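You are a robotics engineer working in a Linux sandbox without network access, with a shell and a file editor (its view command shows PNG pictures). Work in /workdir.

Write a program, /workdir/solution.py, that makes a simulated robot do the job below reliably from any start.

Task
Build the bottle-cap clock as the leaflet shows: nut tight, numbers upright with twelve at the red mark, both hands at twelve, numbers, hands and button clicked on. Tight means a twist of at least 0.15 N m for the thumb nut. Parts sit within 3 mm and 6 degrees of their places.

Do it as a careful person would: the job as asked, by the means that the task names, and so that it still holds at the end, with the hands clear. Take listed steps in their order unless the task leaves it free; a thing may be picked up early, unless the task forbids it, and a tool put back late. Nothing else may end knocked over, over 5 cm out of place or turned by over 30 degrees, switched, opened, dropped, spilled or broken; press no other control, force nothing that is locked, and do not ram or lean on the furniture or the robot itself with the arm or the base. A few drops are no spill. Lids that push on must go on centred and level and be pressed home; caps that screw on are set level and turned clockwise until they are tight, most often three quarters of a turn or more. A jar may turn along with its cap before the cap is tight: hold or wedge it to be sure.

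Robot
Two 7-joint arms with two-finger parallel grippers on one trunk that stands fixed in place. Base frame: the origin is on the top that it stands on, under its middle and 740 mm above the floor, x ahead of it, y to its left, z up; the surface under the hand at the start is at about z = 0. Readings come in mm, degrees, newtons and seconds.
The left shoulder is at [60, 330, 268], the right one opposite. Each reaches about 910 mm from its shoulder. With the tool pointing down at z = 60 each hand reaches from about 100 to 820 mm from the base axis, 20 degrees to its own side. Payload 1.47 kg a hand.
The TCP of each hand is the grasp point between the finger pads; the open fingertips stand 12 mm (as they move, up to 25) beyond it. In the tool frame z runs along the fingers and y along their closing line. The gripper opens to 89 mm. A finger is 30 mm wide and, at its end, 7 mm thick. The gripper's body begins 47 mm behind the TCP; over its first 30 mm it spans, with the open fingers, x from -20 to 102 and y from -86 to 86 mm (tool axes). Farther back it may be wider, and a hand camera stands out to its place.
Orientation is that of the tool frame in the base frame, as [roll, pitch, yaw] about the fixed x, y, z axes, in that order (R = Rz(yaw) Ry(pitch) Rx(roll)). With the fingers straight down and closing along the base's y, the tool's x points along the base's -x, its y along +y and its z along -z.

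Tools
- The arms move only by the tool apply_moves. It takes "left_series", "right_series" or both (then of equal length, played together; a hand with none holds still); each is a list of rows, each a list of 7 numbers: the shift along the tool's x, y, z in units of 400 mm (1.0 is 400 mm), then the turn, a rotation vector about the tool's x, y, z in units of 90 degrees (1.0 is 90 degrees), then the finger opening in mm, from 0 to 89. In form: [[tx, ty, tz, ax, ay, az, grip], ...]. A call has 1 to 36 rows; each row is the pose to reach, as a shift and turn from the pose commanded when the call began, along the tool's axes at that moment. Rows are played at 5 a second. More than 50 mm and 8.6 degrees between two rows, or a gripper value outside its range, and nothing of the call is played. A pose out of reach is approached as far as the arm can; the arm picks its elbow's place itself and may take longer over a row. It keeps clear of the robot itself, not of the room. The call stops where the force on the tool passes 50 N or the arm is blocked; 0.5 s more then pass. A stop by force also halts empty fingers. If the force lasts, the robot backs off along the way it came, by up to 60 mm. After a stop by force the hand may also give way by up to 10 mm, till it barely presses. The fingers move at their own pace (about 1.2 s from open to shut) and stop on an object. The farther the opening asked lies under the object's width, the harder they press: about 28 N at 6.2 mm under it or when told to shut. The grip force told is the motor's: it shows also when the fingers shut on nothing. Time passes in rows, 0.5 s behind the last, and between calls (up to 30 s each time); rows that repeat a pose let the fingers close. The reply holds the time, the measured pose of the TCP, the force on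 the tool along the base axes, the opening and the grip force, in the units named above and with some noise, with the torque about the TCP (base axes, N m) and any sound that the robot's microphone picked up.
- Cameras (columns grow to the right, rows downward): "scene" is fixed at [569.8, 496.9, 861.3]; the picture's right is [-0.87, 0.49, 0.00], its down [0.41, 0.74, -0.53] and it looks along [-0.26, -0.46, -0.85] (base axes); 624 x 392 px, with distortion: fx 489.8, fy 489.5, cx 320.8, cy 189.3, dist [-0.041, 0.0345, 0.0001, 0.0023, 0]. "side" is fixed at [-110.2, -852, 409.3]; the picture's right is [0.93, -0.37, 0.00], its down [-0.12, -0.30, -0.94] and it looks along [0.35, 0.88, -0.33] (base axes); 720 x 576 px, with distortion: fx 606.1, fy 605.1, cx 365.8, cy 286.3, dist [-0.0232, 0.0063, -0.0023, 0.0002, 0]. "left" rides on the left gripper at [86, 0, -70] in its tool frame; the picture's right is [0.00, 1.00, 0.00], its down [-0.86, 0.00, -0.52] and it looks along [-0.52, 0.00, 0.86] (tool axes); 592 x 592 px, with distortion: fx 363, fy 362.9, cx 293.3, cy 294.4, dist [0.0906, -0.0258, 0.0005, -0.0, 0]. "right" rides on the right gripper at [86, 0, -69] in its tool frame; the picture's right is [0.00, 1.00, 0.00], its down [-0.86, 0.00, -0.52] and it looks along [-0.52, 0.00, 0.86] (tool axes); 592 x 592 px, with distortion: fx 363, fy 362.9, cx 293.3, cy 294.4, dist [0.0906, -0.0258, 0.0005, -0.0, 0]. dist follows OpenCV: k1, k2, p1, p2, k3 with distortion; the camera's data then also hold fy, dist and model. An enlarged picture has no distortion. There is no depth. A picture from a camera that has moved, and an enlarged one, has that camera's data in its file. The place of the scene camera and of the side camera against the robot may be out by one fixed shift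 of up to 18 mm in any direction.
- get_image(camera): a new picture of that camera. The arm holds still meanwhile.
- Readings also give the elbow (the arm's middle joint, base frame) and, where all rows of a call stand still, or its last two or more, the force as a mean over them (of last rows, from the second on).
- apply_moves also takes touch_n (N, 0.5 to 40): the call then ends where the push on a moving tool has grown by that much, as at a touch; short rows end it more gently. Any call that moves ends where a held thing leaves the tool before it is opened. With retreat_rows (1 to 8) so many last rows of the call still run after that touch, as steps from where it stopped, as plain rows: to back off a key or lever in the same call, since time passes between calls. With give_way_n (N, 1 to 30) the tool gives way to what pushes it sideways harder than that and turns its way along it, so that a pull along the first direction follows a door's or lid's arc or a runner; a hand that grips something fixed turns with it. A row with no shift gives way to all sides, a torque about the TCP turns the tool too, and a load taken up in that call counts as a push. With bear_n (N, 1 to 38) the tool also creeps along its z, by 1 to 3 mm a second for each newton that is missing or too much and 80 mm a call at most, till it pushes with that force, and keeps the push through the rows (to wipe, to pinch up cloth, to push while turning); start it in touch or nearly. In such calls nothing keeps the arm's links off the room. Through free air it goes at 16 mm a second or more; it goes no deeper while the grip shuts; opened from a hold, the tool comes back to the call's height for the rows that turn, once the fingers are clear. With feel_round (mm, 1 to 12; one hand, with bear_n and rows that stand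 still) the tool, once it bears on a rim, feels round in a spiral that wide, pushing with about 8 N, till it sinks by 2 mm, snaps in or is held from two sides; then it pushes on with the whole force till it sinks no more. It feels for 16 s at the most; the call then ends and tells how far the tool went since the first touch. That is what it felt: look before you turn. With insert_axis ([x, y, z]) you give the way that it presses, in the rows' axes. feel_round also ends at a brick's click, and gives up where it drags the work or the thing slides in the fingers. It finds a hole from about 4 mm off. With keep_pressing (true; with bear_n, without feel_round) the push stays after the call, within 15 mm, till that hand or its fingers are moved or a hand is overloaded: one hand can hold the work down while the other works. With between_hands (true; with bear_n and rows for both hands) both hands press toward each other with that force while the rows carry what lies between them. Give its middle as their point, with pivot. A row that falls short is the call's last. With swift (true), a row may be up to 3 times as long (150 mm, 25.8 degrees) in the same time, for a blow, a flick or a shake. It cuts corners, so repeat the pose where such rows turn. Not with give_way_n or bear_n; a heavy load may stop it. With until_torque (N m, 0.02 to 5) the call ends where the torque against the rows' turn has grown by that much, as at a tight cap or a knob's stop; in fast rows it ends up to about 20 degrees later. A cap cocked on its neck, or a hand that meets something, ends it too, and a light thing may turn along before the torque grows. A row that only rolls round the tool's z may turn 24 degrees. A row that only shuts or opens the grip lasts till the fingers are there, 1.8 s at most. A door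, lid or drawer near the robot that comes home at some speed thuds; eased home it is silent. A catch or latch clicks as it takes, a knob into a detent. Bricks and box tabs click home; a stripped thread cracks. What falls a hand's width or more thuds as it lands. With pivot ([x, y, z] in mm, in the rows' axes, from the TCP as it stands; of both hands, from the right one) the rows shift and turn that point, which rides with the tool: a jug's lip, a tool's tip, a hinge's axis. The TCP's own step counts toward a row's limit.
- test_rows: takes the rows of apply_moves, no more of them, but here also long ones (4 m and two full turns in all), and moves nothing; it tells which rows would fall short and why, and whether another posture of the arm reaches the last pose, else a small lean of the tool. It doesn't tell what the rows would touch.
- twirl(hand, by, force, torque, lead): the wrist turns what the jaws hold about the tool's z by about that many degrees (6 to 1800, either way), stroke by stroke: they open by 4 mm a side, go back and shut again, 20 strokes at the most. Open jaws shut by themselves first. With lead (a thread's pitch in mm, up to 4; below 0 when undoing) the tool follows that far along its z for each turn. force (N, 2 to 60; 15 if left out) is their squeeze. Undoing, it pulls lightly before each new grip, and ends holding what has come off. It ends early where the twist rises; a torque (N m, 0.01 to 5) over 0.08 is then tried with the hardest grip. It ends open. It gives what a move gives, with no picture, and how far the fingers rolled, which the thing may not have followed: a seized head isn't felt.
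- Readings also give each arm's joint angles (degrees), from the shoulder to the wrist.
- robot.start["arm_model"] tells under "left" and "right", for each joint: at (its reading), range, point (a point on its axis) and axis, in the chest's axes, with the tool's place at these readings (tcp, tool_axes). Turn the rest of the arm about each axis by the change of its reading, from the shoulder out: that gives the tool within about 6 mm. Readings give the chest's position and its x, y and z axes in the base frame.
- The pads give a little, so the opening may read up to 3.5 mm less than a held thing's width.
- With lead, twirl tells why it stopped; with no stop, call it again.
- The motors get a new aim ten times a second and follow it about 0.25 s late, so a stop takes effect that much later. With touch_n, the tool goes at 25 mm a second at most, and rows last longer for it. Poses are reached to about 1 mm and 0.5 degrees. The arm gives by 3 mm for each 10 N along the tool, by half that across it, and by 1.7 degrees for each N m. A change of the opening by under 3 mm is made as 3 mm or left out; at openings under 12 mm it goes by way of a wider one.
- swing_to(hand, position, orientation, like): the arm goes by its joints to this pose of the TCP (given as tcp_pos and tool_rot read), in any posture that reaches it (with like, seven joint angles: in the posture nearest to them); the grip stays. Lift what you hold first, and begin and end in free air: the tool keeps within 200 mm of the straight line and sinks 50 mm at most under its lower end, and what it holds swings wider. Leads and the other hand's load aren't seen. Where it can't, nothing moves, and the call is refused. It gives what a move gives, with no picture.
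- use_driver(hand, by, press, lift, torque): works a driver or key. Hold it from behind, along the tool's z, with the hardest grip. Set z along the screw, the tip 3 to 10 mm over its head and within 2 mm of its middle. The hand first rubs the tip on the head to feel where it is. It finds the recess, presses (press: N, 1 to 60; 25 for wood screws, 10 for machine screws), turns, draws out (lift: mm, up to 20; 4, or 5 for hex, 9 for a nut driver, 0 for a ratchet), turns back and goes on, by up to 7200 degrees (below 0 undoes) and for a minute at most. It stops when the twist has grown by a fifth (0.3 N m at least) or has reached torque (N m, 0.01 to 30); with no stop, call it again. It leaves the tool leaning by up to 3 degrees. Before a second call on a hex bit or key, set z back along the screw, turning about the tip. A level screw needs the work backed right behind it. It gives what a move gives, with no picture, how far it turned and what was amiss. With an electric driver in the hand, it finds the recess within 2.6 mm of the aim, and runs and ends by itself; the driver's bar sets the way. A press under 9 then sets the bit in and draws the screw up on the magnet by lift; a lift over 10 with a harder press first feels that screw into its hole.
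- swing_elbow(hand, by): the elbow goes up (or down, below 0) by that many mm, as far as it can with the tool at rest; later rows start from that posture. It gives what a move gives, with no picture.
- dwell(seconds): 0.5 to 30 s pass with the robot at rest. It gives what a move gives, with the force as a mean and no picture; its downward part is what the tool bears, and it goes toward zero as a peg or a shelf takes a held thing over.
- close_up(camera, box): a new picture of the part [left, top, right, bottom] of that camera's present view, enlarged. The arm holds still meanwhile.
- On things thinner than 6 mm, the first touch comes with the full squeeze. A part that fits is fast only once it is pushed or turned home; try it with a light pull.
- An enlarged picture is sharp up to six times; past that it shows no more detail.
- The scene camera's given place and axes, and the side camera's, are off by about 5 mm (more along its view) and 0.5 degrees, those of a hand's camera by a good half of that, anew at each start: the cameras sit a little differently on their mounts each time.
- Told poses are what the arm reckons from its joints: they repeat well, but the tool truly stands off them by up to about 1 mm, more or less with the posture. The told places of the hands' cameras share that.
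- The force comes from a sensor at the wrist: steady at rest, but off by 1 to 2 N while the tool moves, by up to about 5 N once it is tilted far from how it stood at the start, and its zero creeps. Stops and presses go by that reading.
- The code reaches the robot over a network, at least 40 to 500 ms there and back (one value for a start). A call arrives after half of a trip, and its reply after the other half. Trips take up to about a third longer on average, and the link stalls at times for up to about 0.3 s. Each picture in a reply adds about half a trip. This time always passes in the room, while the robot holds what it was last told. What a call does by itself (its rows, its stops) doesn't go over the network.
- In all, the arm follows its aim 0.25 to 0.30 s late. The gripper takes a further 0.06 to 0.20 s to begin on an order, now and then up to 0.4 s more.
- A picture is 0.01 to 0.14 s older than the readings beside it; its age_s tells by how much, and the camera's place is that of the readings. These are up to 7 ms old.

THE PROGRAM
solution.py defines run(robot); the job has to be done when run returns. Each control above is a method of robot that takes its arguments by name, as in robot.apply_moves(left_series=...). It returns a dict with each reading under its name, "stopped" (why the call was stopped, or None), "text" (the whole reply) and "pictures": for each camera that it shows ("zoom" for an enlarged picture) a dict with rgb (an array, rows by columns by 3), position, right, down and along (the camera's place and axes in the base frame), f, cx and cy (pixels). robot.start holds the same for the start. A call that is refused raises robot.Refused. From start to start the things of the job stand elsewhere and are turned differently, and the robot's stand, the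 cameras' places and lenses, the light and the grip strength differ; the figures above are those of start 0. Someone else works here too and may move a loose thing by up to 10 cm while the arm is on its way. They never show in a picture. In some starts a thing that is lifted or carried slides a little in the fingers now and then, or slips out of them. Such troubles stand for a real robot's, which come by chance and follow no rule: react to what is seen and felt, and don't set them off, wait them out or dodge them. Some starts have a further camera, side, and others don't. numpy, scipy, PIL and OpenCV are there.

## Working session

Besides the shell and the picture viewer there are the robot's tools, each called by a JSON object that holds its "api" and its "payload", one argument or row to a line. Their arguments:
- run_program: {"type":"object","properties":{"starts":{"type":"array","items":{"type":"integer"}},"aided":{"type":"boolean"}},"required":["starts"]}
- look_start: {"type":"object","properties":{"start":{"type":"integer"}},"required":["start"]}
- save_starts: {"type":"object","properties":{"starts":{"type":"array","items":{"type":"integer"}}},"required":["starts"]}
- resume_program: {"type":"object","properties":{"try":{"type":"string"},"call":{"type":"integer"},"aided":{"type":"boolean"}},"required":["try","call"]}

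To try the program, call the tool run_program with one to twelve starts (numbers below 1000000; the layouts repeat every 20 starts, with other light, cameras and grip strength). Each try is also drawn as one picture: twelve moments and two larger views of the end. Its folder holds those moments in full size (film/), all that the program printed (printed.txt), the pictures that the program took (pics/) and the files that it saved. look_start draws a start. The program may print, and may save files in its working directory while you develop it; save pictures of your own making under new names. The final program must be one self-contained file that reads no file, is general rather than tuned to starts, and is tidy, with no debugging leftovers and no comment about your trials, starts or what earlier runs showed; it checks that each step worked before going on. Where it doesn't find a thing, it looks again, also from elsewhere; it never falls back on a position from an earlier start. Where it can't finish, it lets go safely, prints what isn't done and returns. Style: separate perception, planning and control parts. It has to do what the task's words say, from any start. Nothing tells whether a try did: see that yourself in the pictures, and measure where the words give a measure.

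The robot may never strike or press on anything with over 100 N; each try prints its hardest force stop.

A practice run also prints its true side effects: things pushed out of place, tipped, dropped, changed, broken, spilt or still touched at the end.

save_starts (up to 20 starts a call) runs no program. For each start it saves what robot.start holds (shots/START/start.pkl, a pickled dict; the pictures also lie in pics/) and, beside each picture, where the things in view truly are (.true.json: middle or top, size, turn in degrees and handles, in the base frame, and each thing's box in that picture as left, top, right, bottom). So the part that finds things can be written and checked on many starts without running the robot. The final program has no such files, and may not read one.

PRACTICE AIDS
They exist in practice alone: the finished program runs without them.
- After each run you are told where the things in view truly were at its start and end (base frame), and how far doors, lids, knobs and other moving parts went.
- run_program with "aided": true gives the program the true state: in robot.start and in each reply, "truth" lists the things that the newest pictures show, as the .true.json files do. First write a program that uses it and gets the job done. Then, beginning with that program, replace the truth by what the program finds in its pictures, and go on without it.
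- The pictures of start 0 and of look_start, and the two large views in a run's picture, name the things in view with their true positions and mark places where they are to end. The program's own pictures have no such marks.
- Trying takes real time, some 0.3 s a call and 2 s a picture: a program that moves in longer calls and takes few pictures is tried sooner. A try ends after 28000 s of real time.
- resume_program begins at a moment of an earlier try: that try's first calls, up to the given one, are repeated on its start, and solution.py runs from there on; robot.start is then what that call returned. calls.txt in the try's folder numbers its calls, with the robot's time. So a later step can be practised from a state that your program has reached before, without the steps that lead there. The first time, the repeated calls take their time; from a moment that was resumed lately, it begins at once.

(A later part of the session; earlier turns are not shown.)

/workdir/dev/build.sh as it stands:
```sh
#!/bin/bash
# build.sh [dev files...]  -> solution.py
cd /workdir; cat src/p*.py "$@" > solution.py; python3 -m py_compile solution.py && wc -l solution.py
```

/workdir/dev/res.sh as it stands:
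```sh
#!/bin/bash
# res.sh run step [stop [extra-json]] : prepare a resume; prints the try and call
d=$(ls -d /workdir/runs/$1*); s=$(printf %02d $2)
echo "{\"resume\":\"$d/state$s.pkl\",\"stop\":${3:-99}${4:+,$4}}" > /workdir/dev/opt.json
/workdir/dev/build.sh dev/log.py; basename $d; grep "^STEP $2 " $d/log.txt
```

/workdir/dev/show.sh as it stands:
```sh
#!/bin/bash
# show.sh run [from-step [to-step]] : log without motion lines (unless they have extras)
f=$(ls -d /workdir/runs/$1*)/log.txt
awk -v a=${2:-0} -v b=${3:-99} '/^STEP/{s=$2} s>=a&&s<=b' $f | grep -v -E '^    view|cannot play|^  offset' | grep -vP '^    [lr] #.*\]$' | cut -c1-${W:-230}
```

{"api": "resume_program", "payload": {
  "try": "046_start106",
  "call": 703
}}

```text
start 106: the program ran to its end; ended at 1387 s after 238 calls; force stops 0; side effects: none; picture: runs/049_start106/film.png
truly, at the start (base frame, mm): clock movement middle [206.0, 379.0, 29.0], turned -64.0 degrees; clock face board middle [438.0, 469.0, 42.0], turned -100.0 degrees; steel washer middle [435.0, 31.0, 21.0], turned -90.0 degrees; number cap middle [236.0, 8.0, 26.0], turned -115.0 degrees; number cap middle [205.0, -34.0, 26.0], turned -152.0 degrees; number cap middle [174.0, -75.0, 26.0], turned -122.0 degrees; number cap middle [143.0, -117.0, 26.0], turned -97.0 degrees; number cap middle [278.0, -23.0, 26.0], turned -137.0 degrees; number cap middle [247.0, -65.0, 26.0], turned -109.0 degrees; number cap middle [216.0, -107.0, 26.0], turned -159.0 degrees; number cap middle [185.0, -148.0, 26.0], turned -119.0 degrees; number cap middle [320.0, -54.0, 26.0], turned -142.0 degrees; number cap middle [289.0, -96.0, 26.0], turned -103.0 degrees; number cap middle [258.0, -138.0, 26.0],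 turned -133.0 degrees; number cap middle [226.0, -179.0, 26.0], turned -92.0 degrees; thumb nut middle [541.0, 68.0, 5.0], turned 162.0 degrees
truly, at the end (base frame, mm): clock movement middle [357.0, 199.0, 41.0], turned -91.0 degrees; clock face board middle [345.0, 200.0, 35.0], turned -90.0 degrees; steel washer middle [345.0, 199.0, 34.0], turned -81.0 degrees; number cap middle [274.0, 240.0, 40.0], turned -90.0 degrees; number cap middle [387.0, 129.0, 40.0], turned -90.0 degrees; number cap middle [416.0, 241.0, 40.0], turned -90.0 degrees; number cap middle [305.0, 128.0, 40.0], turned -89.0 degrees; number cap middle [345.0, 282.0, 40.0], turned -90.0 degrees; number cap middle [427.0, 200.0, 40.0], turned -90.0 degrees; number cap middle [275.0, 158.0, 40.0], turned -90.0 degrees; number cap middle [417.0, 159.0, 40.0], turned -89.0 degrees; number cap middle [346.0, 118.0, 40.0], turned -90.0 degrees; number cap middle [386.0, 271.0, 40.0], turned -89.0 degrees; number cap middle [263.0, 199.0, 40.0], turned -89.0 degrees; number cap middle [304.0, 270.0, 40.0], turned -90.0 degrees; thumb nut middle [345.0, 200.0, 39.0], turned -142.0 degrees
The clock is built.
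```

```bash
cd /workdir && W=220 dev/show.sh 049_start106 | head -60; dev/res.sh 046_start103 5 7
```

```text
STEP 20 button after call 703 real 422
 > search button
 > locate button [384.16, -156.78, 4.0]
  near button [1, 2, 3] [384.01, -155.21, 11.33, 132.44, 179.57] shown 0.98 cpu 1.36
 > put_aside button [384.01, -155.21, 11.33]
  plan button NONE cpu 0.63
  plan button R grasp [374.3, -163.9, 29.7, 42.8, 49.7] to [349.3, -190.7, 31.3, 25.7, 30.0] part [335.1, -197.54, 15.21, 115.7, 100.0] room 8.0 hold [-5.55, -0.0, 21.8] cpu 8.95
 > take button
  refine button v [4] [383.65, -154.6, 12.26, 132.38, 178.37] d [0.69, 0.14, -0.94, -1.72, -0.42, 0.06] shown 0.99
 > check_load
  SLID button v 5 [334.3, -197.43, 34.81, 116.37, 103.58] tool d [-0.16, 0.13, 0.34, -0.84, 3.44, -0.39] shown 0.91
 > set_down
 > locate button [330.0, -200.0, 6.97]
  near button [6, 7, 8] [323.26, -202.85, 12.0, -22.68, 179.54] shown 0.98 cpu 1.25
 > put_aside button [323.26, -202.85, 12.0]
  plan button NONE cpu 0.64
  plan button L grasp [312.9, -194.7, 30.2, -37.3, 50.3] to [349.0, -190.3, 31.3, 27.0, 30.0] part [335.05, -197.43, 15.21, 84.05, 100.0] room 8.0 hold [-5.55, 0.0, 21.8] cpu 8.61
 > take button
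  refine button v [9] [323.06, -201.51, 12.41, -22.71, 178.27] d [-0.7, -1.15, -0.42, -0.47, 1.29, 0.05] shown 1.0
 > check_load
  SLID button v 10 [334.52, -197.3, 34.65, 92.02, 98.33] tool d [-0.08, -0.35, 0.78, 3.14, -1.9, -1.24] shown 0.93
 > set_down
 > locate button [330.0, -200.0, 6.97]
  near button [11, 12, 13] [331.0, -198.05, 11.41, 26.8, 140.11] shown 0.97 cpu 1.25
 > put_aside button [331.0, -198.05, 11.41]
  plan button NONE cpu 0.56
  plan button L grasp [320.1, -210.1, 30.5, -138.8, 11.5] to [325.4, -190.9, 31.2, -63.0, 40.0] part [327.39, -194.88, 6.5, 27.0, 90.0] room 8.0 hold [-12.45, -0.0, 21.8] cpu 3.48
 > take button
  refine button v [14] [330.83, -198.02, 11.49, 26.93, 140.68] d [-0.16, -0.11, 0.01, 0.08, 0.57, -0.05] shown 1.0
 > check_load
  SLID button v 15 [327.13, -195.34, 25.67, 23.35, 87.74] tool d [-0.46, 0.45, -0.13, 5.94, 2.22, 1.68] shown 0.95
 > set_down
 > locate button [330.0, -200.0, 6.5]
  near button [16, 17, 18] [327.26, -194.66, 6.7, -172.14, 90.15] shown 0.95 cpu 1.22
 > put_aside button [327.26, -194.66, 6.7]
  plan button L grasp [333.4, -206.8, 29.4, -63.9, 0.5] to [342.6, -193.6, 29.1, -153.0, 55.0] part [332.94, -198.5, 4.98, -153.0, 35.0] room 8.0 hold [-13.5, -0.0, 22.69] cpu 2.89
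 > take button
  refine button v [19] [327.34, -194.86, 7.15, -145.86, 89.94] d [-0.45, -0.02, 0.21, -0.71, -0.21, 0.01] shown 0.99
 > check_load
  held button v 20 [332.71, -198.91, 24.89, -154.14, 35.25] tool d [0.5, -0.45, 0.4, -0.92, -0.29, -0.89] shown 0.98
 > set_down
 > locate button [330.0, -200.0, 8.44]
  near button [21, 22, 23] [338.07, -197.14, -0.09, -10.57, 0.11] shown 0.98 cpu 1.05
  refine button v [21, 22, 23] [338.09, -197.15, -0.08, -10.94, 0.0] d [0.01, -0.0, 0.0, 0.0, 0.0, -0.37] shown 0.98
  plan button L grasp [338.1, -197.1, 26.6, -70.9, 0.0] to [344.2, 199.3, 92.8, -30.2, 0.1] part [344.27, 199.35, 66.12, 29.82, 0.14] room 8.0 hold [0.0, -0.0, 26.69] cpu 0.2
 > measure_shaft
  agree dial [26] [344.67, 200.14, 27.98, -0.09, 0.1] 0.99
  agree shaft [24, 25] [344.82, 200.06, 12.11, -0.53, 0.7] 0.7
 > take button
  refine button v [27] [337.87, -197.67, 0.17, -10.75, 0.0] d [-0.11, -0.55, 0.25, 0.0, 0.0, 0.18] shown 1.0
 > insert button
 > check_load
  held button v 28 [344.03, 199.91, 76.13, 31.41, 0.29] tool d [-0.38, 0.15, -0.57, -0.0, -0.09, -1.67] shown 0.95
  agree dial [29] [344.82, 200.22, 28.02, 0.05, 0.03] 0.94
    l #925 1370.2 [345.1, 200.2, 93.6, -31.7, 0.2] w 13.0 F [-0.3, -0.4, 0.3] stopped in row 5 (left hand): TOUCH
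    l #926 1372.2 [345.0, 200.1, 92.4, -31.7, 0.0] w 13.0 F [-5.4, 0.8, 9.3] heard: snap
 > confirm button
  agree dial [30] [344.24, 199.7, 27.85, 0.25, 0.01] 0.96
  refine button v [31] [344.04, 199.64, 66.29, -1.07, 0.27] d [0.13, -0.15, 0.44, -0.26, -0.07, -0.98] shown 0.97
STEP 21 new after call 933 real 604
2907 solution.py
046_start103
STEP 5 nut after call 222 real 334
```

View /workdir/runs/049_start106/film.png

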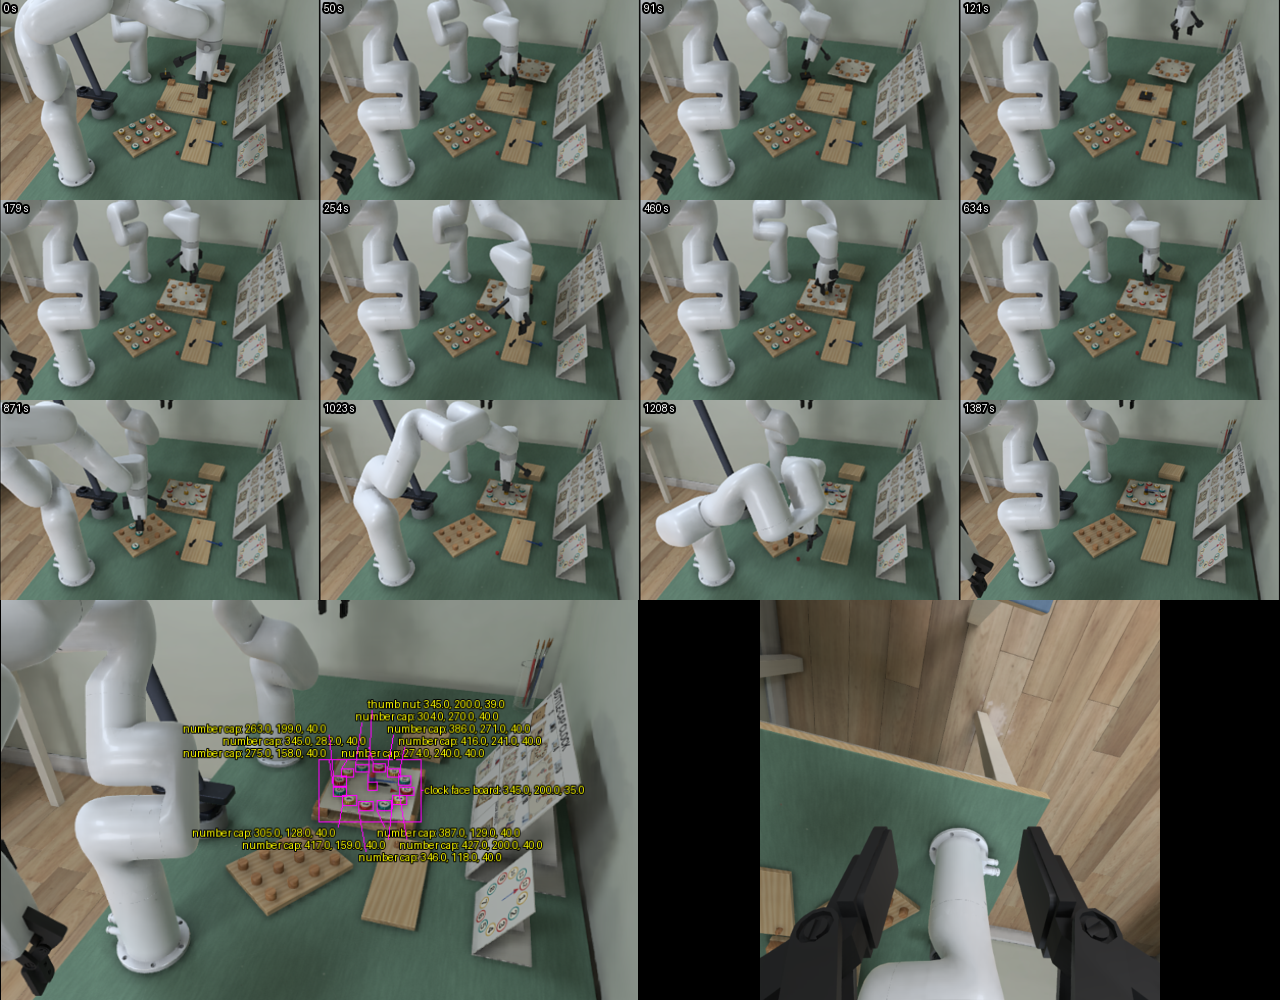

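{"api": "resume_program", "payload": {
  "try": "046_start103",
  "call": 222
}}

```text
start 103: the program ran to its end; ended at 790 s after 184 calls; force stops 0; side effects: none; picture: runs/050_start103/film.png
truly, at the start (base frame, mm): clock movement middle [117.0, 162.0, 29.0], turned 140.0 degrees; clock face board middle [390.0, 461.0, 42.0], turned -58.0 degrees; steel washer middle [386.0, -19.0, 21.0], turned -90.0 degrees; number cap middle [108.0, -52.0, 26.0], turned -51.0 degrees; number cap middle [131.0, -98.0, 26.0], turned -88.0 degrees; number cap middle [155.0, -144.0, 26.0], turned -58.0 degrees; number cap middle [179.0, -190.0, 26.0], turned -33.0 degrees; number cap middle [154.0, -28.0, 26.0], turned -73.0 degrees; number cap middle [178.0, -74.0, 26.0], turned -45.0 degrees; number cap middle [201.0, -120.0, 26.0], turned -95.0 degrees; number cap middle [225.0, -167.0, 26.0], turned -55.0 degrees; number cap middle [200.0, -4.0, 26.0], turned -78.0 degrees; number cap middle [224.0, -50.0, 26.0], turned -39.0 degrees; number cap middle [248.0, -97.0, 26.0], turned -69.0 degrees; number cap middle [271.0, -143.0, 26.0], turned -28.0 degrees; thumb nut middle [467.0, -65.0, 11.0], turned -84.0 degrees
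truly, at the end (base frame, mm): clock movement middle [357.0, 150.0, 41.0], turned -91.0 degrees; clock face board middle [346.0, 149.0, 35.0], turned -90.0 degrees; steel washer middle [346.0, 150.0, 34.0], turned -77.0 degrees; number cap middle [108.0, -52.0, 26.0], turned -51.0 degrees; number cap middle [131.0, -98.0, 26.0], turned -88.0 degrees; number cap middle [155.0, -144.0, 26.0], turned -58.0 degrees; number cap middle [179.0, -190.0, 26.0], turned -33.0 degrees; number cap middle [154.0, -28.0, 26.0], turned -73.0 degrees; number cap middle [428.0, 149.0, 40.0], turned -90.0 degrees; number cap middle [201.0, -120.0, 26.0], turned -95.0 degrees; number cap middle [225.0, -167.0, 26.0], turned -55.0 degrees; number cap middle [200.0, -4.0, 26.0], turned -78.0 degrees; number cap middle [224.0, -50.0, 26.0], turned -39.0 degrees; number cap middle [248.0, -97.0, 26.0], turned -69.0 degrees; number cap middle [271.0, -143.0, 26.0], turned -28.0 degrees; thumb nut middle [345.0, 150.0, 39.0], turned -173.0 degrees
Setback: the nut does not catch the thread this way up.
Not fitted: cap 3, cap 6, cap 9, cap 1, cap 4, cap 7, cap 10, cap 2, cap 5, cap 8, cap 11, hour hand, minute hand, button.
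```

```bash
cd /workdir && W=200 dev/show.sh 050_start103 | head -70; dev/res.sh 046_start114 1 2
```

```text
STEP 5 nut after call 222 real 107
 > put_aside nut [472.15, -64.81, 11.3]
  plan nut R grasp [461.9, -62.4, 35.5, 12.6, 40.6] to [500.4, -6.1, 30.0, 124.6, 15.0] part [508.54, -17.87, 7.83, -73.55, 35.0] room 8.0 hold [-8.05, -0.0, 25.1] cpu 5.05
 > take nut
  refine nut v [1] [472.13, -64.07, 11.28, 116.53, 87.35] d [0.11, -0.73, -0.06, 0.65, -2.56, 0.01] shown 0.83
 > check_load
  SLID nut v 2 [509.68, -18.24, 27.68, -80.62, 37.84] tool d [-0.87, 1.39, 0.14, 5.12, 2.75, 2.16] shown 0.95
 > set_down
    r #236 394.0 [496.8, -6.6, 30.1, 126.5, 18.7] w 21.6 F [0.2, 0.1, 0.2] stopped in row 8 (right hand): TOUCH
 > locate nut [510.0, -20.0, 10.06]
  near nut [3, 4, 5] [509.35, -17.66, 0.09, -2.46, 0.34] shown 0.95 cpu 2.16
  refine nut v [3, 4, 5] [509.38, -17.63, 0.1, -2.48, 0.0] d [0.02, 0.03, 0.0, 0.0, 0.0, -0.02] shown 0.94
  plan nut R grasp [509.4, -17.6, 27.3, 72.5, 0.0] to [345.8, 150.7, 61.9, 45.3, 0.1] part [345.87, 150.67, 34.69, -29.73, 0.09] room 8.0 hold [-0.0, -0.0, 27.21] cpu 0.2
 > take nut
  refine nut v [6] [509.31, -17.51, 0.56, -2.83, 0.0] d [-0.07, 0.11, 0.46, 0.0, 0.0, -0.35] shown 0.99
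 > insert nut
 > check_load
  SLID nut v 7 [347.24, 151.31, 76.4, -37.45, 0.26] tool d [0.83, 0.35, -0.04, -0.21, -0.23, 7.61] shown 0.97
  agree dial [8] [345.35, 150.54, 28.22, 0.27, 0.08] 0.89
PRINT Setback: the nut does not catch the thread this way up.
 > let_go
 > set_down
 > search nut
 > locate nut [508.73, -18.52, 4.0]
  near nut [10, 11, 12] [509.01, -18.13, 8.96, -61.9, 179.75] shown 0.95 cpu 2.16
 > put_aside nut [509.01, -18.13, 8.96]
  plan nut NONE cpu 0.35
  plan nut R grasp [501.8, -24.8, 31.1, 43.3, 49.8] to [470.6, -315.5, 31.3, 88.6, 30.0] part [470.11, -335.57, 17.72, -4.06, 100.0] room 8.0 hold [-10.55, -0.0, 21.82] cpu 2.91
 > take nut
  refine nut v [13] [509.42, -18.25, 9.88, -62.38, 179.73] d [0.3, -0.31, -0.91, 0.01, 0.02, 0.48] shown 1.0
 > check_load
  SLID nut v 14 [470.63, -334.88, 37.94, -2.16, 100.29] tool d [0.4, -0.68, -0.54, 3.96, 0.26, -4.38] shown 0.97
 > set_down
 > locate nut [470.0, -340.0, 11.72]
  near nut [15, 16, 17] [472.85, -332.04, 10.67, -2.95, 90.1] shown 0.96 cpu 1.79
 > put_aside nut [472.85, -332.04, 10.67]
  plan nut R grasp [474.7, -349.1, 32.6, 77.1, 50.5] to [484.8, -340.4, 30.0, -1.4, 15.0] part [471.9, -340.05, 5.34, -164.93, 25.0] room 8.0 hold [-6.11, -0.0, 27.16] cpu 2.95
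 > take nut
  refine nut v [18] [473.26, -331.77, 11.28, 6.2, 91.27] d [-0.55, 0.46, -0.3, 0.15, 1.16, -0.0] shown 1.0
 > check_load
  held nut v 19 [471.2, -340.48, 24.97, -164.67, 26.03] tool d [-1.06, -0.07, 0.49, 0.0, 1.21, 0.11] shown 1.0
 > set_down
 > locate nut [470.0, -340.0, 8.77]
  near nut [20, 21, 22] [474.0, -339.68, 9.19, 5.91, 179.71] shown 0.94 cpu 1.46
  refine nut v [20, 21, 22] [473.99, -339.68, 0.19, 5.86, 0.0] d [0.03, 0.01, -0.0, 0.0, 0.0, -0.05] shown 0.94
  plan nut R grasp [474.0, -339.7, 27.4, -9.1, 0.0] to [346.1, 150.7, 62.0, 45.3, 0.1] part [346.18, 150.73, 34.82, 60.27, 0.08] room 8.0 hold [-0.0, -0.0, 27.21] cpu 0.2
 > take nut
  refine nut v [23] [474.11, -339.78, 0.34, 6.19, 0.0] d [0.11, -0.11, 0.16, 0.0, 0.0, 0.33] shown 0.99
 > insert nut
 > check_load
  SLID nut v 24 [347.16, 150.58, 77.64, 52.02, 0.38] tool d [0.41, 0.58, 0.11, -0.35, -0.24, 7.87] shown 0.96
  agree dial [25] [345.33, 150.29, 27.93, 0.29, 0.07] 0.9
    r #354 573.9 [346.0, 150.8, 68.0, 53.0, 0.4] w 21.1 F [0.4, 0.1, 0.7] stopped in row 24 (right hand): TOUCH
 > tighten
    r #357 638.4 [345.1, 150.3, 64.7, -75.4, 0.7] w 33.6 F [0.3, -0.4, 0.6] fingers rolled: 1020.0 strokes: 7
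  refine nut v [26] [345.54, 149.77, 37.83, -7.15, 0.19] d [-0.62, -0.72, 0.4, 0.13, -0.07, -7.17] shown 0.98
    r #360 700.5 [344.9, 149.9, 61.2, -132.6, 0.9] w 33.6 F [0.1, 0.0, 0.2] fingers rolled: 950.0 strokes: 6
  refine nut v [27] [345.24, 150.3, 35.28, -4.22, 0.31] d [-0.89, -0.31, 0.75, 0.22, -0.14, 2.93] shown 1.0
    r #363 734.4 [345.8, 150.3, 61.4, 27.8, 0.3] w 33.6 F [-0.1, -0.1, 0.2] fingers rolled: 173.0 strokes: 4 stopped: the twist at the wrist rose to the torque asked for
 > confirm nut
  agree dial [28] [346.44, 149.33, 27.82, 0.07, 0.07] 0.9
  refine nut v [29] [346.28, 150.38, 35.18, -12.09, 2.47] d [-1.05, 0.78, 0.76, -0.12, -2.41, -7.86] shown 0.73
STEP 6 cap 12 after call 372 real 347
  plan cap 12 R grasp [177.7, -74.5, 45.6, 77.4, 0.0] to [428.4, 149.4, 59.7, 30.1, 0.1] part [428.43, 149.42, 37.12, 0.07, 0.07] room 8.0 hold [-0.0, -0.0, 22.59] cpu 0.5
 > take cap 12
  refine cap 12 v [30] [178.27, -73.68, 23.21, 45.59, 0.0] d [0.99, 0.17, 0.21, 0.0, 0.0, -1.79] shown 1.0
 > insert cap 12
 > check_load
  held cap 12 v 31 [429.0, 149.66, 50.53, -0.1, 0.27] tool d [0.4, 0.15, -0.12, 0.03, -0.38, 0.19] shown 1.0
  agree dial [32] [346.33, 149.23, 28.02, 0.03, 0.04] 0.92
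2907 solution.py
046_start114
STEP 1 movement after call 18 real 19
```

{"api": "resume_program", "payload": {
  "try": "046_start114",
  "call": 18
}}

```text
start 114: the program ran to its end; ended at 114 s after 51 calls; force stops 0; side effects: none; picture: runs/051_start114/film.png
truly, at the start (base frame, mm): clock movement middle [175.0, 318.0, 29.0], turned -119.0 degrees; clock face board middle [433.0, 294.0, 42.0], turned -74.0 degrees; steel washer middle [457.0, -120.0, 21.0], turned -88.0 degrees; number cap middle [252.0, -161.0, 26.0], turned -102.0 degrees; number cap middle [231.0, -208.0, 26.0], turned -139.0 degrees; number cap middle [210.0, -256.0, 26.0], turned -109.0 degrees; number cap middle [189.0, -303.0, 26.0], turned -84.0 degrees; number cap middle [300.0, -182.0, 26.0], turned -124.0 degrees; number cap middle [278.0, -230.0, 26.0], turned -96.0 degrees; number cap middle [257.0, -277.0, 26.0], turned -146.0 degrees; number cap middle [236.0, -325.0, 26.0], turned -106.0 degrees; number cap middle [347.0, -203.0, 26.0], turned -129.0 degrees; number cap middle [326.0, -251.0, 26.0], turned -90.0 degrees; number cap middle [305.0, -298.0, 26.0], turned -120.0 degrees; number cap middle [284.0, -346.0, 26.0], turned -79.0 degrees; thumb nut middle [496.0, -136.0, 15.0], turned 167.0 degrees
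truly, at the end (base frame, mm): clock movement middle [358.0, 50.0, 41.0], turned -90.0 degrees; clock face board middle [433.0, 294.0, 42.0], turned -74.0 degrees; steel washer middle [457.0, -120.0, 21.0], turned -88.0 degrees; number cap middle [252.0, -161.0, 26.0], turned -102.0 degrees; number cap middle [231.0, -208.0, 26.0], turned -139.0 degrees; number cap middle [210.0, -256.0, 26.0], turned -109.0 degrees; number cap middle [189.0, -303.0, 26.0], turned -84.0 degrees; number cap middle [300.0, -182.0, 26.0], turned -124.0 degrees; number cap middle [278.0, -230.0, 26.0], turned -96.0 degrees; number cap middle [257.0, -277.0, 26.0], turned -146.0 degrees; number cap middle [236.0, -325.0, 26.0], turned -106.0 degrees; number cap middle [347.0, -203.0, 26.0], turned -129.0 degrees; number cap middle [326.0, -251.0, 26.0], turned -90.0 degrees; number cap middle [305.0, -298.0, 26.0], turned -120.0 degrees; number cap middle [284.0, -346.0, 26.0], turned -79.0 degrees; thumb nut middle [496.0, -136.0, 15.0], turned 167.0 degrees
Not fitted: board, washer, nut, cap 12, cap 3, cap 6, cap 9, cap 1, cap 4, cap 7, cap 10, cap 2, cap 5, cap 8, cap 11, hour hand, minute hand, button.
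```

```bash
cd /workdir && W=200 dev/show.sh 051_start114 | head -30; dev/res.sh 040_start82 4 6 '"sync":"right"'
```

```text
STEP 1 movement after call 18 real 0
 > search movement
 > locate movement [161.49, 320.94, 4.0]
  agree cradle [1] [347.61, 52.03, -1.41, 0.03, 0.54] 0.83
  agree cradle [2] [340.47, 52.26, -1.0, 0.14, 0.44] 0.88
  agree cradle [3] [344.86, 54.2, -1.0, 0.17, 0.49] 0.83
  agree cradle [4] [347.47, 52.67, -1.76, 0.47, 1.39] 0.49
  agree cradle [5] [344.45, 46.8, -1.52, 0.12, 0.35] 0.86
  agree cradle [1] [344.09, 50.46, 0.2, -0.35, 0.16] 0.83
  agree cradle [2] [343.92, 50.59, 0.08, -0.24, 0.03] 0.87
  agree cradle [3] [344.27, 50.47, 0.21, -0.21, 0.11] 0.83
  agree cradle [4] [343.99, 50.39, -0.03, -0.32, 0.16] 0.86
  agree cradle [5] [344.14, 50.52, -0.24, -0.26, 0.1] 0.89
  lens [3.74, -0.11, -0.95, -0.38, -0.08, 0.45] [-0.03, -0.02]
  agree cradle [1, 2, 3, 4, 5] [344.07, 50.49, 0.0, -0.34, 0.02] 0.86
  near movement [6, 7, 8] [163.75, 322.55, 0.49, -29.16, 0.63] shown 0.77 cpu 7.89
  refine movement v [6, 7, 8] [163.81, 322.69, 0.25, -29.13, 0.0] d [-0.02, 0.15, -0.24, 0.0, 0.0, 0.03] shown 0.75
  plan movement L grasp [168.8, 321.4, 46.7, -14.1, 30.0] to [349.1, 51.8, 58.5, 14.7, 30.0] part [344.07, 50.48, 12.0, -0.34, 0.02] room 8.0 hold [18.75, -0.0, 42.84] cpu 1.34
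 > take movement
  refine movement v [9] [164.21, 322.77, 0.33, -29.29, 0.0] d [0.31, 0.26, 0.08, 0.0, 0.0, -0.16] shown 0.84
 > insert movement
 > check_load
  held movement v 10 [344.44, 49.87, 30.64, 0.49, 0.39] tool d [-0.84, 0.73, 0.51, -0.47, 0.33, -0.57] shown 0.88
  agree cradle [11] [344.62, 50.55, 0.31, -0.28, 0.11] 0.89
 > confirm movement
  refine movement v [12] [344.65, 50.29, 12.06, -0.48, 0.39] d [-0.32, -0.29, -0.53, 0.17, -0.43, -0.47] shown 0.83
PRINT Not fitted: board, washer, nut, cap 12, cap 3, cap 6, cap 9, cap 1, cap 4, cap 7, cap 10, cap 2, cap 5, cap 8, cap 11, hour hand, minute hand, button.
real 51.18 calls 69 views 12
2907 solution.py
040_start82
STEP 4 washer after call 200 real 202
```

{"api": "resume_program", "payload": {
  "try": "040_start82",
  "call": 244
}}

```text
start 82: the program ran to its end; ended at 762 s after 97 calls; force stops 0; side effects: none; picture: runs/052_start82/film.png
truly, at the start (base frame, mm): clock movement middle [140.0, 148.0, 29.0], turned 24.0 degrees; clock face board middle [326.0, 283.0, 42.0], turned -89.0 degrees; steel washer middle [411.0, -169.0, 21.0], turned -89.0 degrees; number cap middle [164.0, -215.0, 26.0], turned -62.0 degrees; number cap middle [178.0, -265.0, 26.0], turned -99.0 degrees; number cap middle [193.0, -315.0, 26.0], turned -69.0 degrees; number cap middle [207.0, -365.0, 26.0], turned -44.0 degrees; number cap middle [214.0, -201.0, 26.0], turned -84.0 degrees; number cap middle [228.0, -251.0, 26.0], turned -56.0 degrees; number cap middle [243.0, -301.0, 26.0], turned -106.0 degrees; number cap middle [257.0, -351.0, 26.0], turned -66.0 degrees; number cap middle [264.0, -186.0, 26.0], turned -89.0 degrees; number cap middle [278.0, -236.0, 26.0], turned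 -50.0 degrees; number cap middle [293.0, -286.0, 26.0], turned -80.0 degrees; number cap middle [307.0, -336.0, 26.0], turned -39.0 degrees; thumb nut middle [477.0, -228.0, 15.0], turned 104.0 degrees
truly, at the end (base frame, mm): clock movement middle [357.0, 0.0, 41.0], turned -91.0 degrees; clock face board middle [344.0, -1.0, 35.0], turned -90.0 degrees; steel washer middle [345.0, 0.0, 34.0], turned -69.0 degrees; number cap middle [164.0, -215.0, 26.0], turned -62.0 degrees; number cap middle [178.0, -265.0, 26.0], turned -99.0 degrees; number cap middle [193.0, -315.0, 26.0], turned -69.0 degrees; number cap middle [207.0, -365.0, 26.0], turned -44.0 degrees; number cap middle [214.0, -201.0, 26.0], turned -84.0 degrees; number cap middle [228.0, -251.0, 26.0], turned -56.0 degrees; number cap middle [243.0, -301.0, 26.0], turned -106.0 degrees; number cap middle [257.0, -351.0, 26.0], turned -66.0 degrees; number cap middle [264.0, -186.0, 26.0], turned -89.0 degrees; number cap middle [278.0, -236.0, 26.0], turned -50.0 degrees; number cap middle [293.0, -286.0, 26.0], turned -80.0 degrees; number cap middle [307.0, -336.0, 26.0], turned -39.0 degrees; thumb nut middle [345.0, 0.0, 39.0], turned 156.0 degrees
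Setback: the washer is no longer where it was.
Not fitted: cap 12, cap 3, cap 6, cap 9, cap 1, cap 4, cap 7, cap 10, cap 2, cap 5, cap 8, cap 11, hour hand, minute hand, button.
```

```bash
cd /workdir && W=200 dev/show.sh 052_start82 | head -50
```

```text
STEP 4 washer after call 201 real 136
  plan washer R grasp [411.3, -168.9, 42.8, 27.2, 0.0] to [345.8, 0.0, 60.0, 45.0, 0.1] part [345.78, 0.05, 37.0, 29.99, 0.09] room 8.0 hold [0.0, -0.0, 22.97] cpu 0.69
 > measure_shaft
  agree dial [3] [345.59, 0.4, 27.89, -0.0, 0.11] 0.89
  agree shaft [1, 2] [344.35, 0.35, 10.41, 0.32, 0.93] 0.69
 > take washer
  refine washer v [4] [413.81, -170.16, 19.86, 10.91, 0.0] d [2.19, -1.77, -0.02, 0.0, 0.0, -1.31] shown 0.18
PRINT Setback: the washer is no longer where it was.
 > let_go
 > search washer
 > locate washer [437.92, -158.7, 12.0]
  near washer [10, 11, 12] [437.81, -158.93, 10.1, 10.31, 1.94] shown 0.9 cpu 1.74
  refine washer v [10, 11, 12] [437.78, -158.84, 9.95, 10.4, 0.0] d [-0.02, 0.1, -0.15, 0.0, 0.0, 0.09] shown 0.87
  plan washer R grasp [443.7, -156.0, 36.7, 25.4, 20.0] to [349.7, 5.0, 63.7, 45.0, 20.1] part [345.07, 0.46, 36.89, 30.0, 0.11] room 8.0 hold [-15.27, -0.0, 22.92] cpu 12.41
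 > take washer
  refine washer v [13] [437.85, -158.99, 10.07, 10.3, 0.0] d [0.04, -0.16, 0.12, 0.0, 0.0, -0.1] shown 0.82
    r #244 526.9 [444.0, -156.1, 38.5, 25.4, 20.2] w 32.4 F [-0.5, 0.1, 0.3] stopped in row 7 (right hand): TOUCH
 > insert washer
 > check_load
  held washer v 14 [344.92, 0.91, 77.52, 29.81, 0.43] tool d [0.26, -0.27, 0.21, 0.01, 0.13, 0.21] shown 0.92
  agree dial [15] [345.9, 0.24, 28.07, 0.01, 0.05] 0.86
 > confirm washer
  agree dial [16] [345.82, 0.41, 27.89, 0.02, 0.07] 0.9
  refine washer v [17] [344.96, 0.76, 32.85, -0.0, 0.39] d [-0.33, 0.29, -0.04, -0.38, 0.26, 0.18] shown 0.96
STEP 5 nut after call 259 real 198
  plan nut R grasp [477.4, -227.5, 36.7, -30.9, 0.0] to [345.3, 0.4, 61.2, 45.0, 0.1] part [345.29, 0.46, 34.49, 60.02, 0.07] room 8.0 hold [0.0, -0.0, 26.71] cpu 0.4
 > take nut
  refine nut v [18] [477.89, -227.79, 10.36, -16.01, 0.0] d [0.55, -0.13, 0.34, 0.0, 0.0, -0.11] shown 1.0
 > insert nut
 > check_load
  held nut v 19 [345.55, 1.47, 77.13, 59.91, 0.41] tool d [1.16, -0.87, 0.32, 0.15, -0.22, 0.08] shown 1.0
  agree dial [20] [345.9, 0.05, 27.91, 0.02, 0.09] 0.89
    r #275 575.5 [344.9, -0.5, 67.9, 45.1, 0.4] w 22.9 F [0.0, 0.5, 0.5] stopped in row 23 (right hand): TOUCH
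 > tighten
    r #278 642.2 [344.9, -0.3, 64.2, -105.0, 0.5] w 34.7 F [0.0, 0.1, 0.1] fingers rolled: 1050.0 strokes: 7
  refine nut v [21] [344.73, 0.44, 38.16, 0.43, 0.14] d [-0.63, 0.34, 0.82, -0.2, -0.05, 0.42] shown 0.99
    r #281 705.9 [344.1, 0.1, 62.0, -104.8, 0.2] w 34.7 F [0.1, 0.3, -0.3] fingers rolled: 900.0 strokes: 6
  refine nut v [22] [343.92, 0.2, 35.58, 2.4, 0.29] d [-1.45, 0.11, 0.43, -0.01, -0.24, 1.98] shown 0.97
    r #284 743.2 [345.3, -0.3, 61.6, 40.8, 0.5] w 34.7 F [0.2, 0.2, -0.1] fingers rolled: 245.0 strokes: 4 stopped: the twist at the wrist rose to the torque asked for
 > confirm nut
  agree dial [23] [344.52, 0.41, 28.21, -0.27, 0.09] 0.9
  refine nut v [24] [345.29, 0.7, 34.64, 5.5, 0.65] d [1.3, 0.18, -0.17, -0.2, 0.67, 3.1] shown 0.92
PRINT Not fitted: cap 12, cap 3, cap 6, cap 9, cap 1, cap 4, cap 7, cap 10, cap 2, cap 5, cap 8, cap 11, hour hand, minute hand, button.
real 324.68 calls 297 views 24
```

```bash
cd /workdir && echo '{}' > dev/opt.json && dev/build.sh dev/log.py
```

```text
2907 solution.py
```

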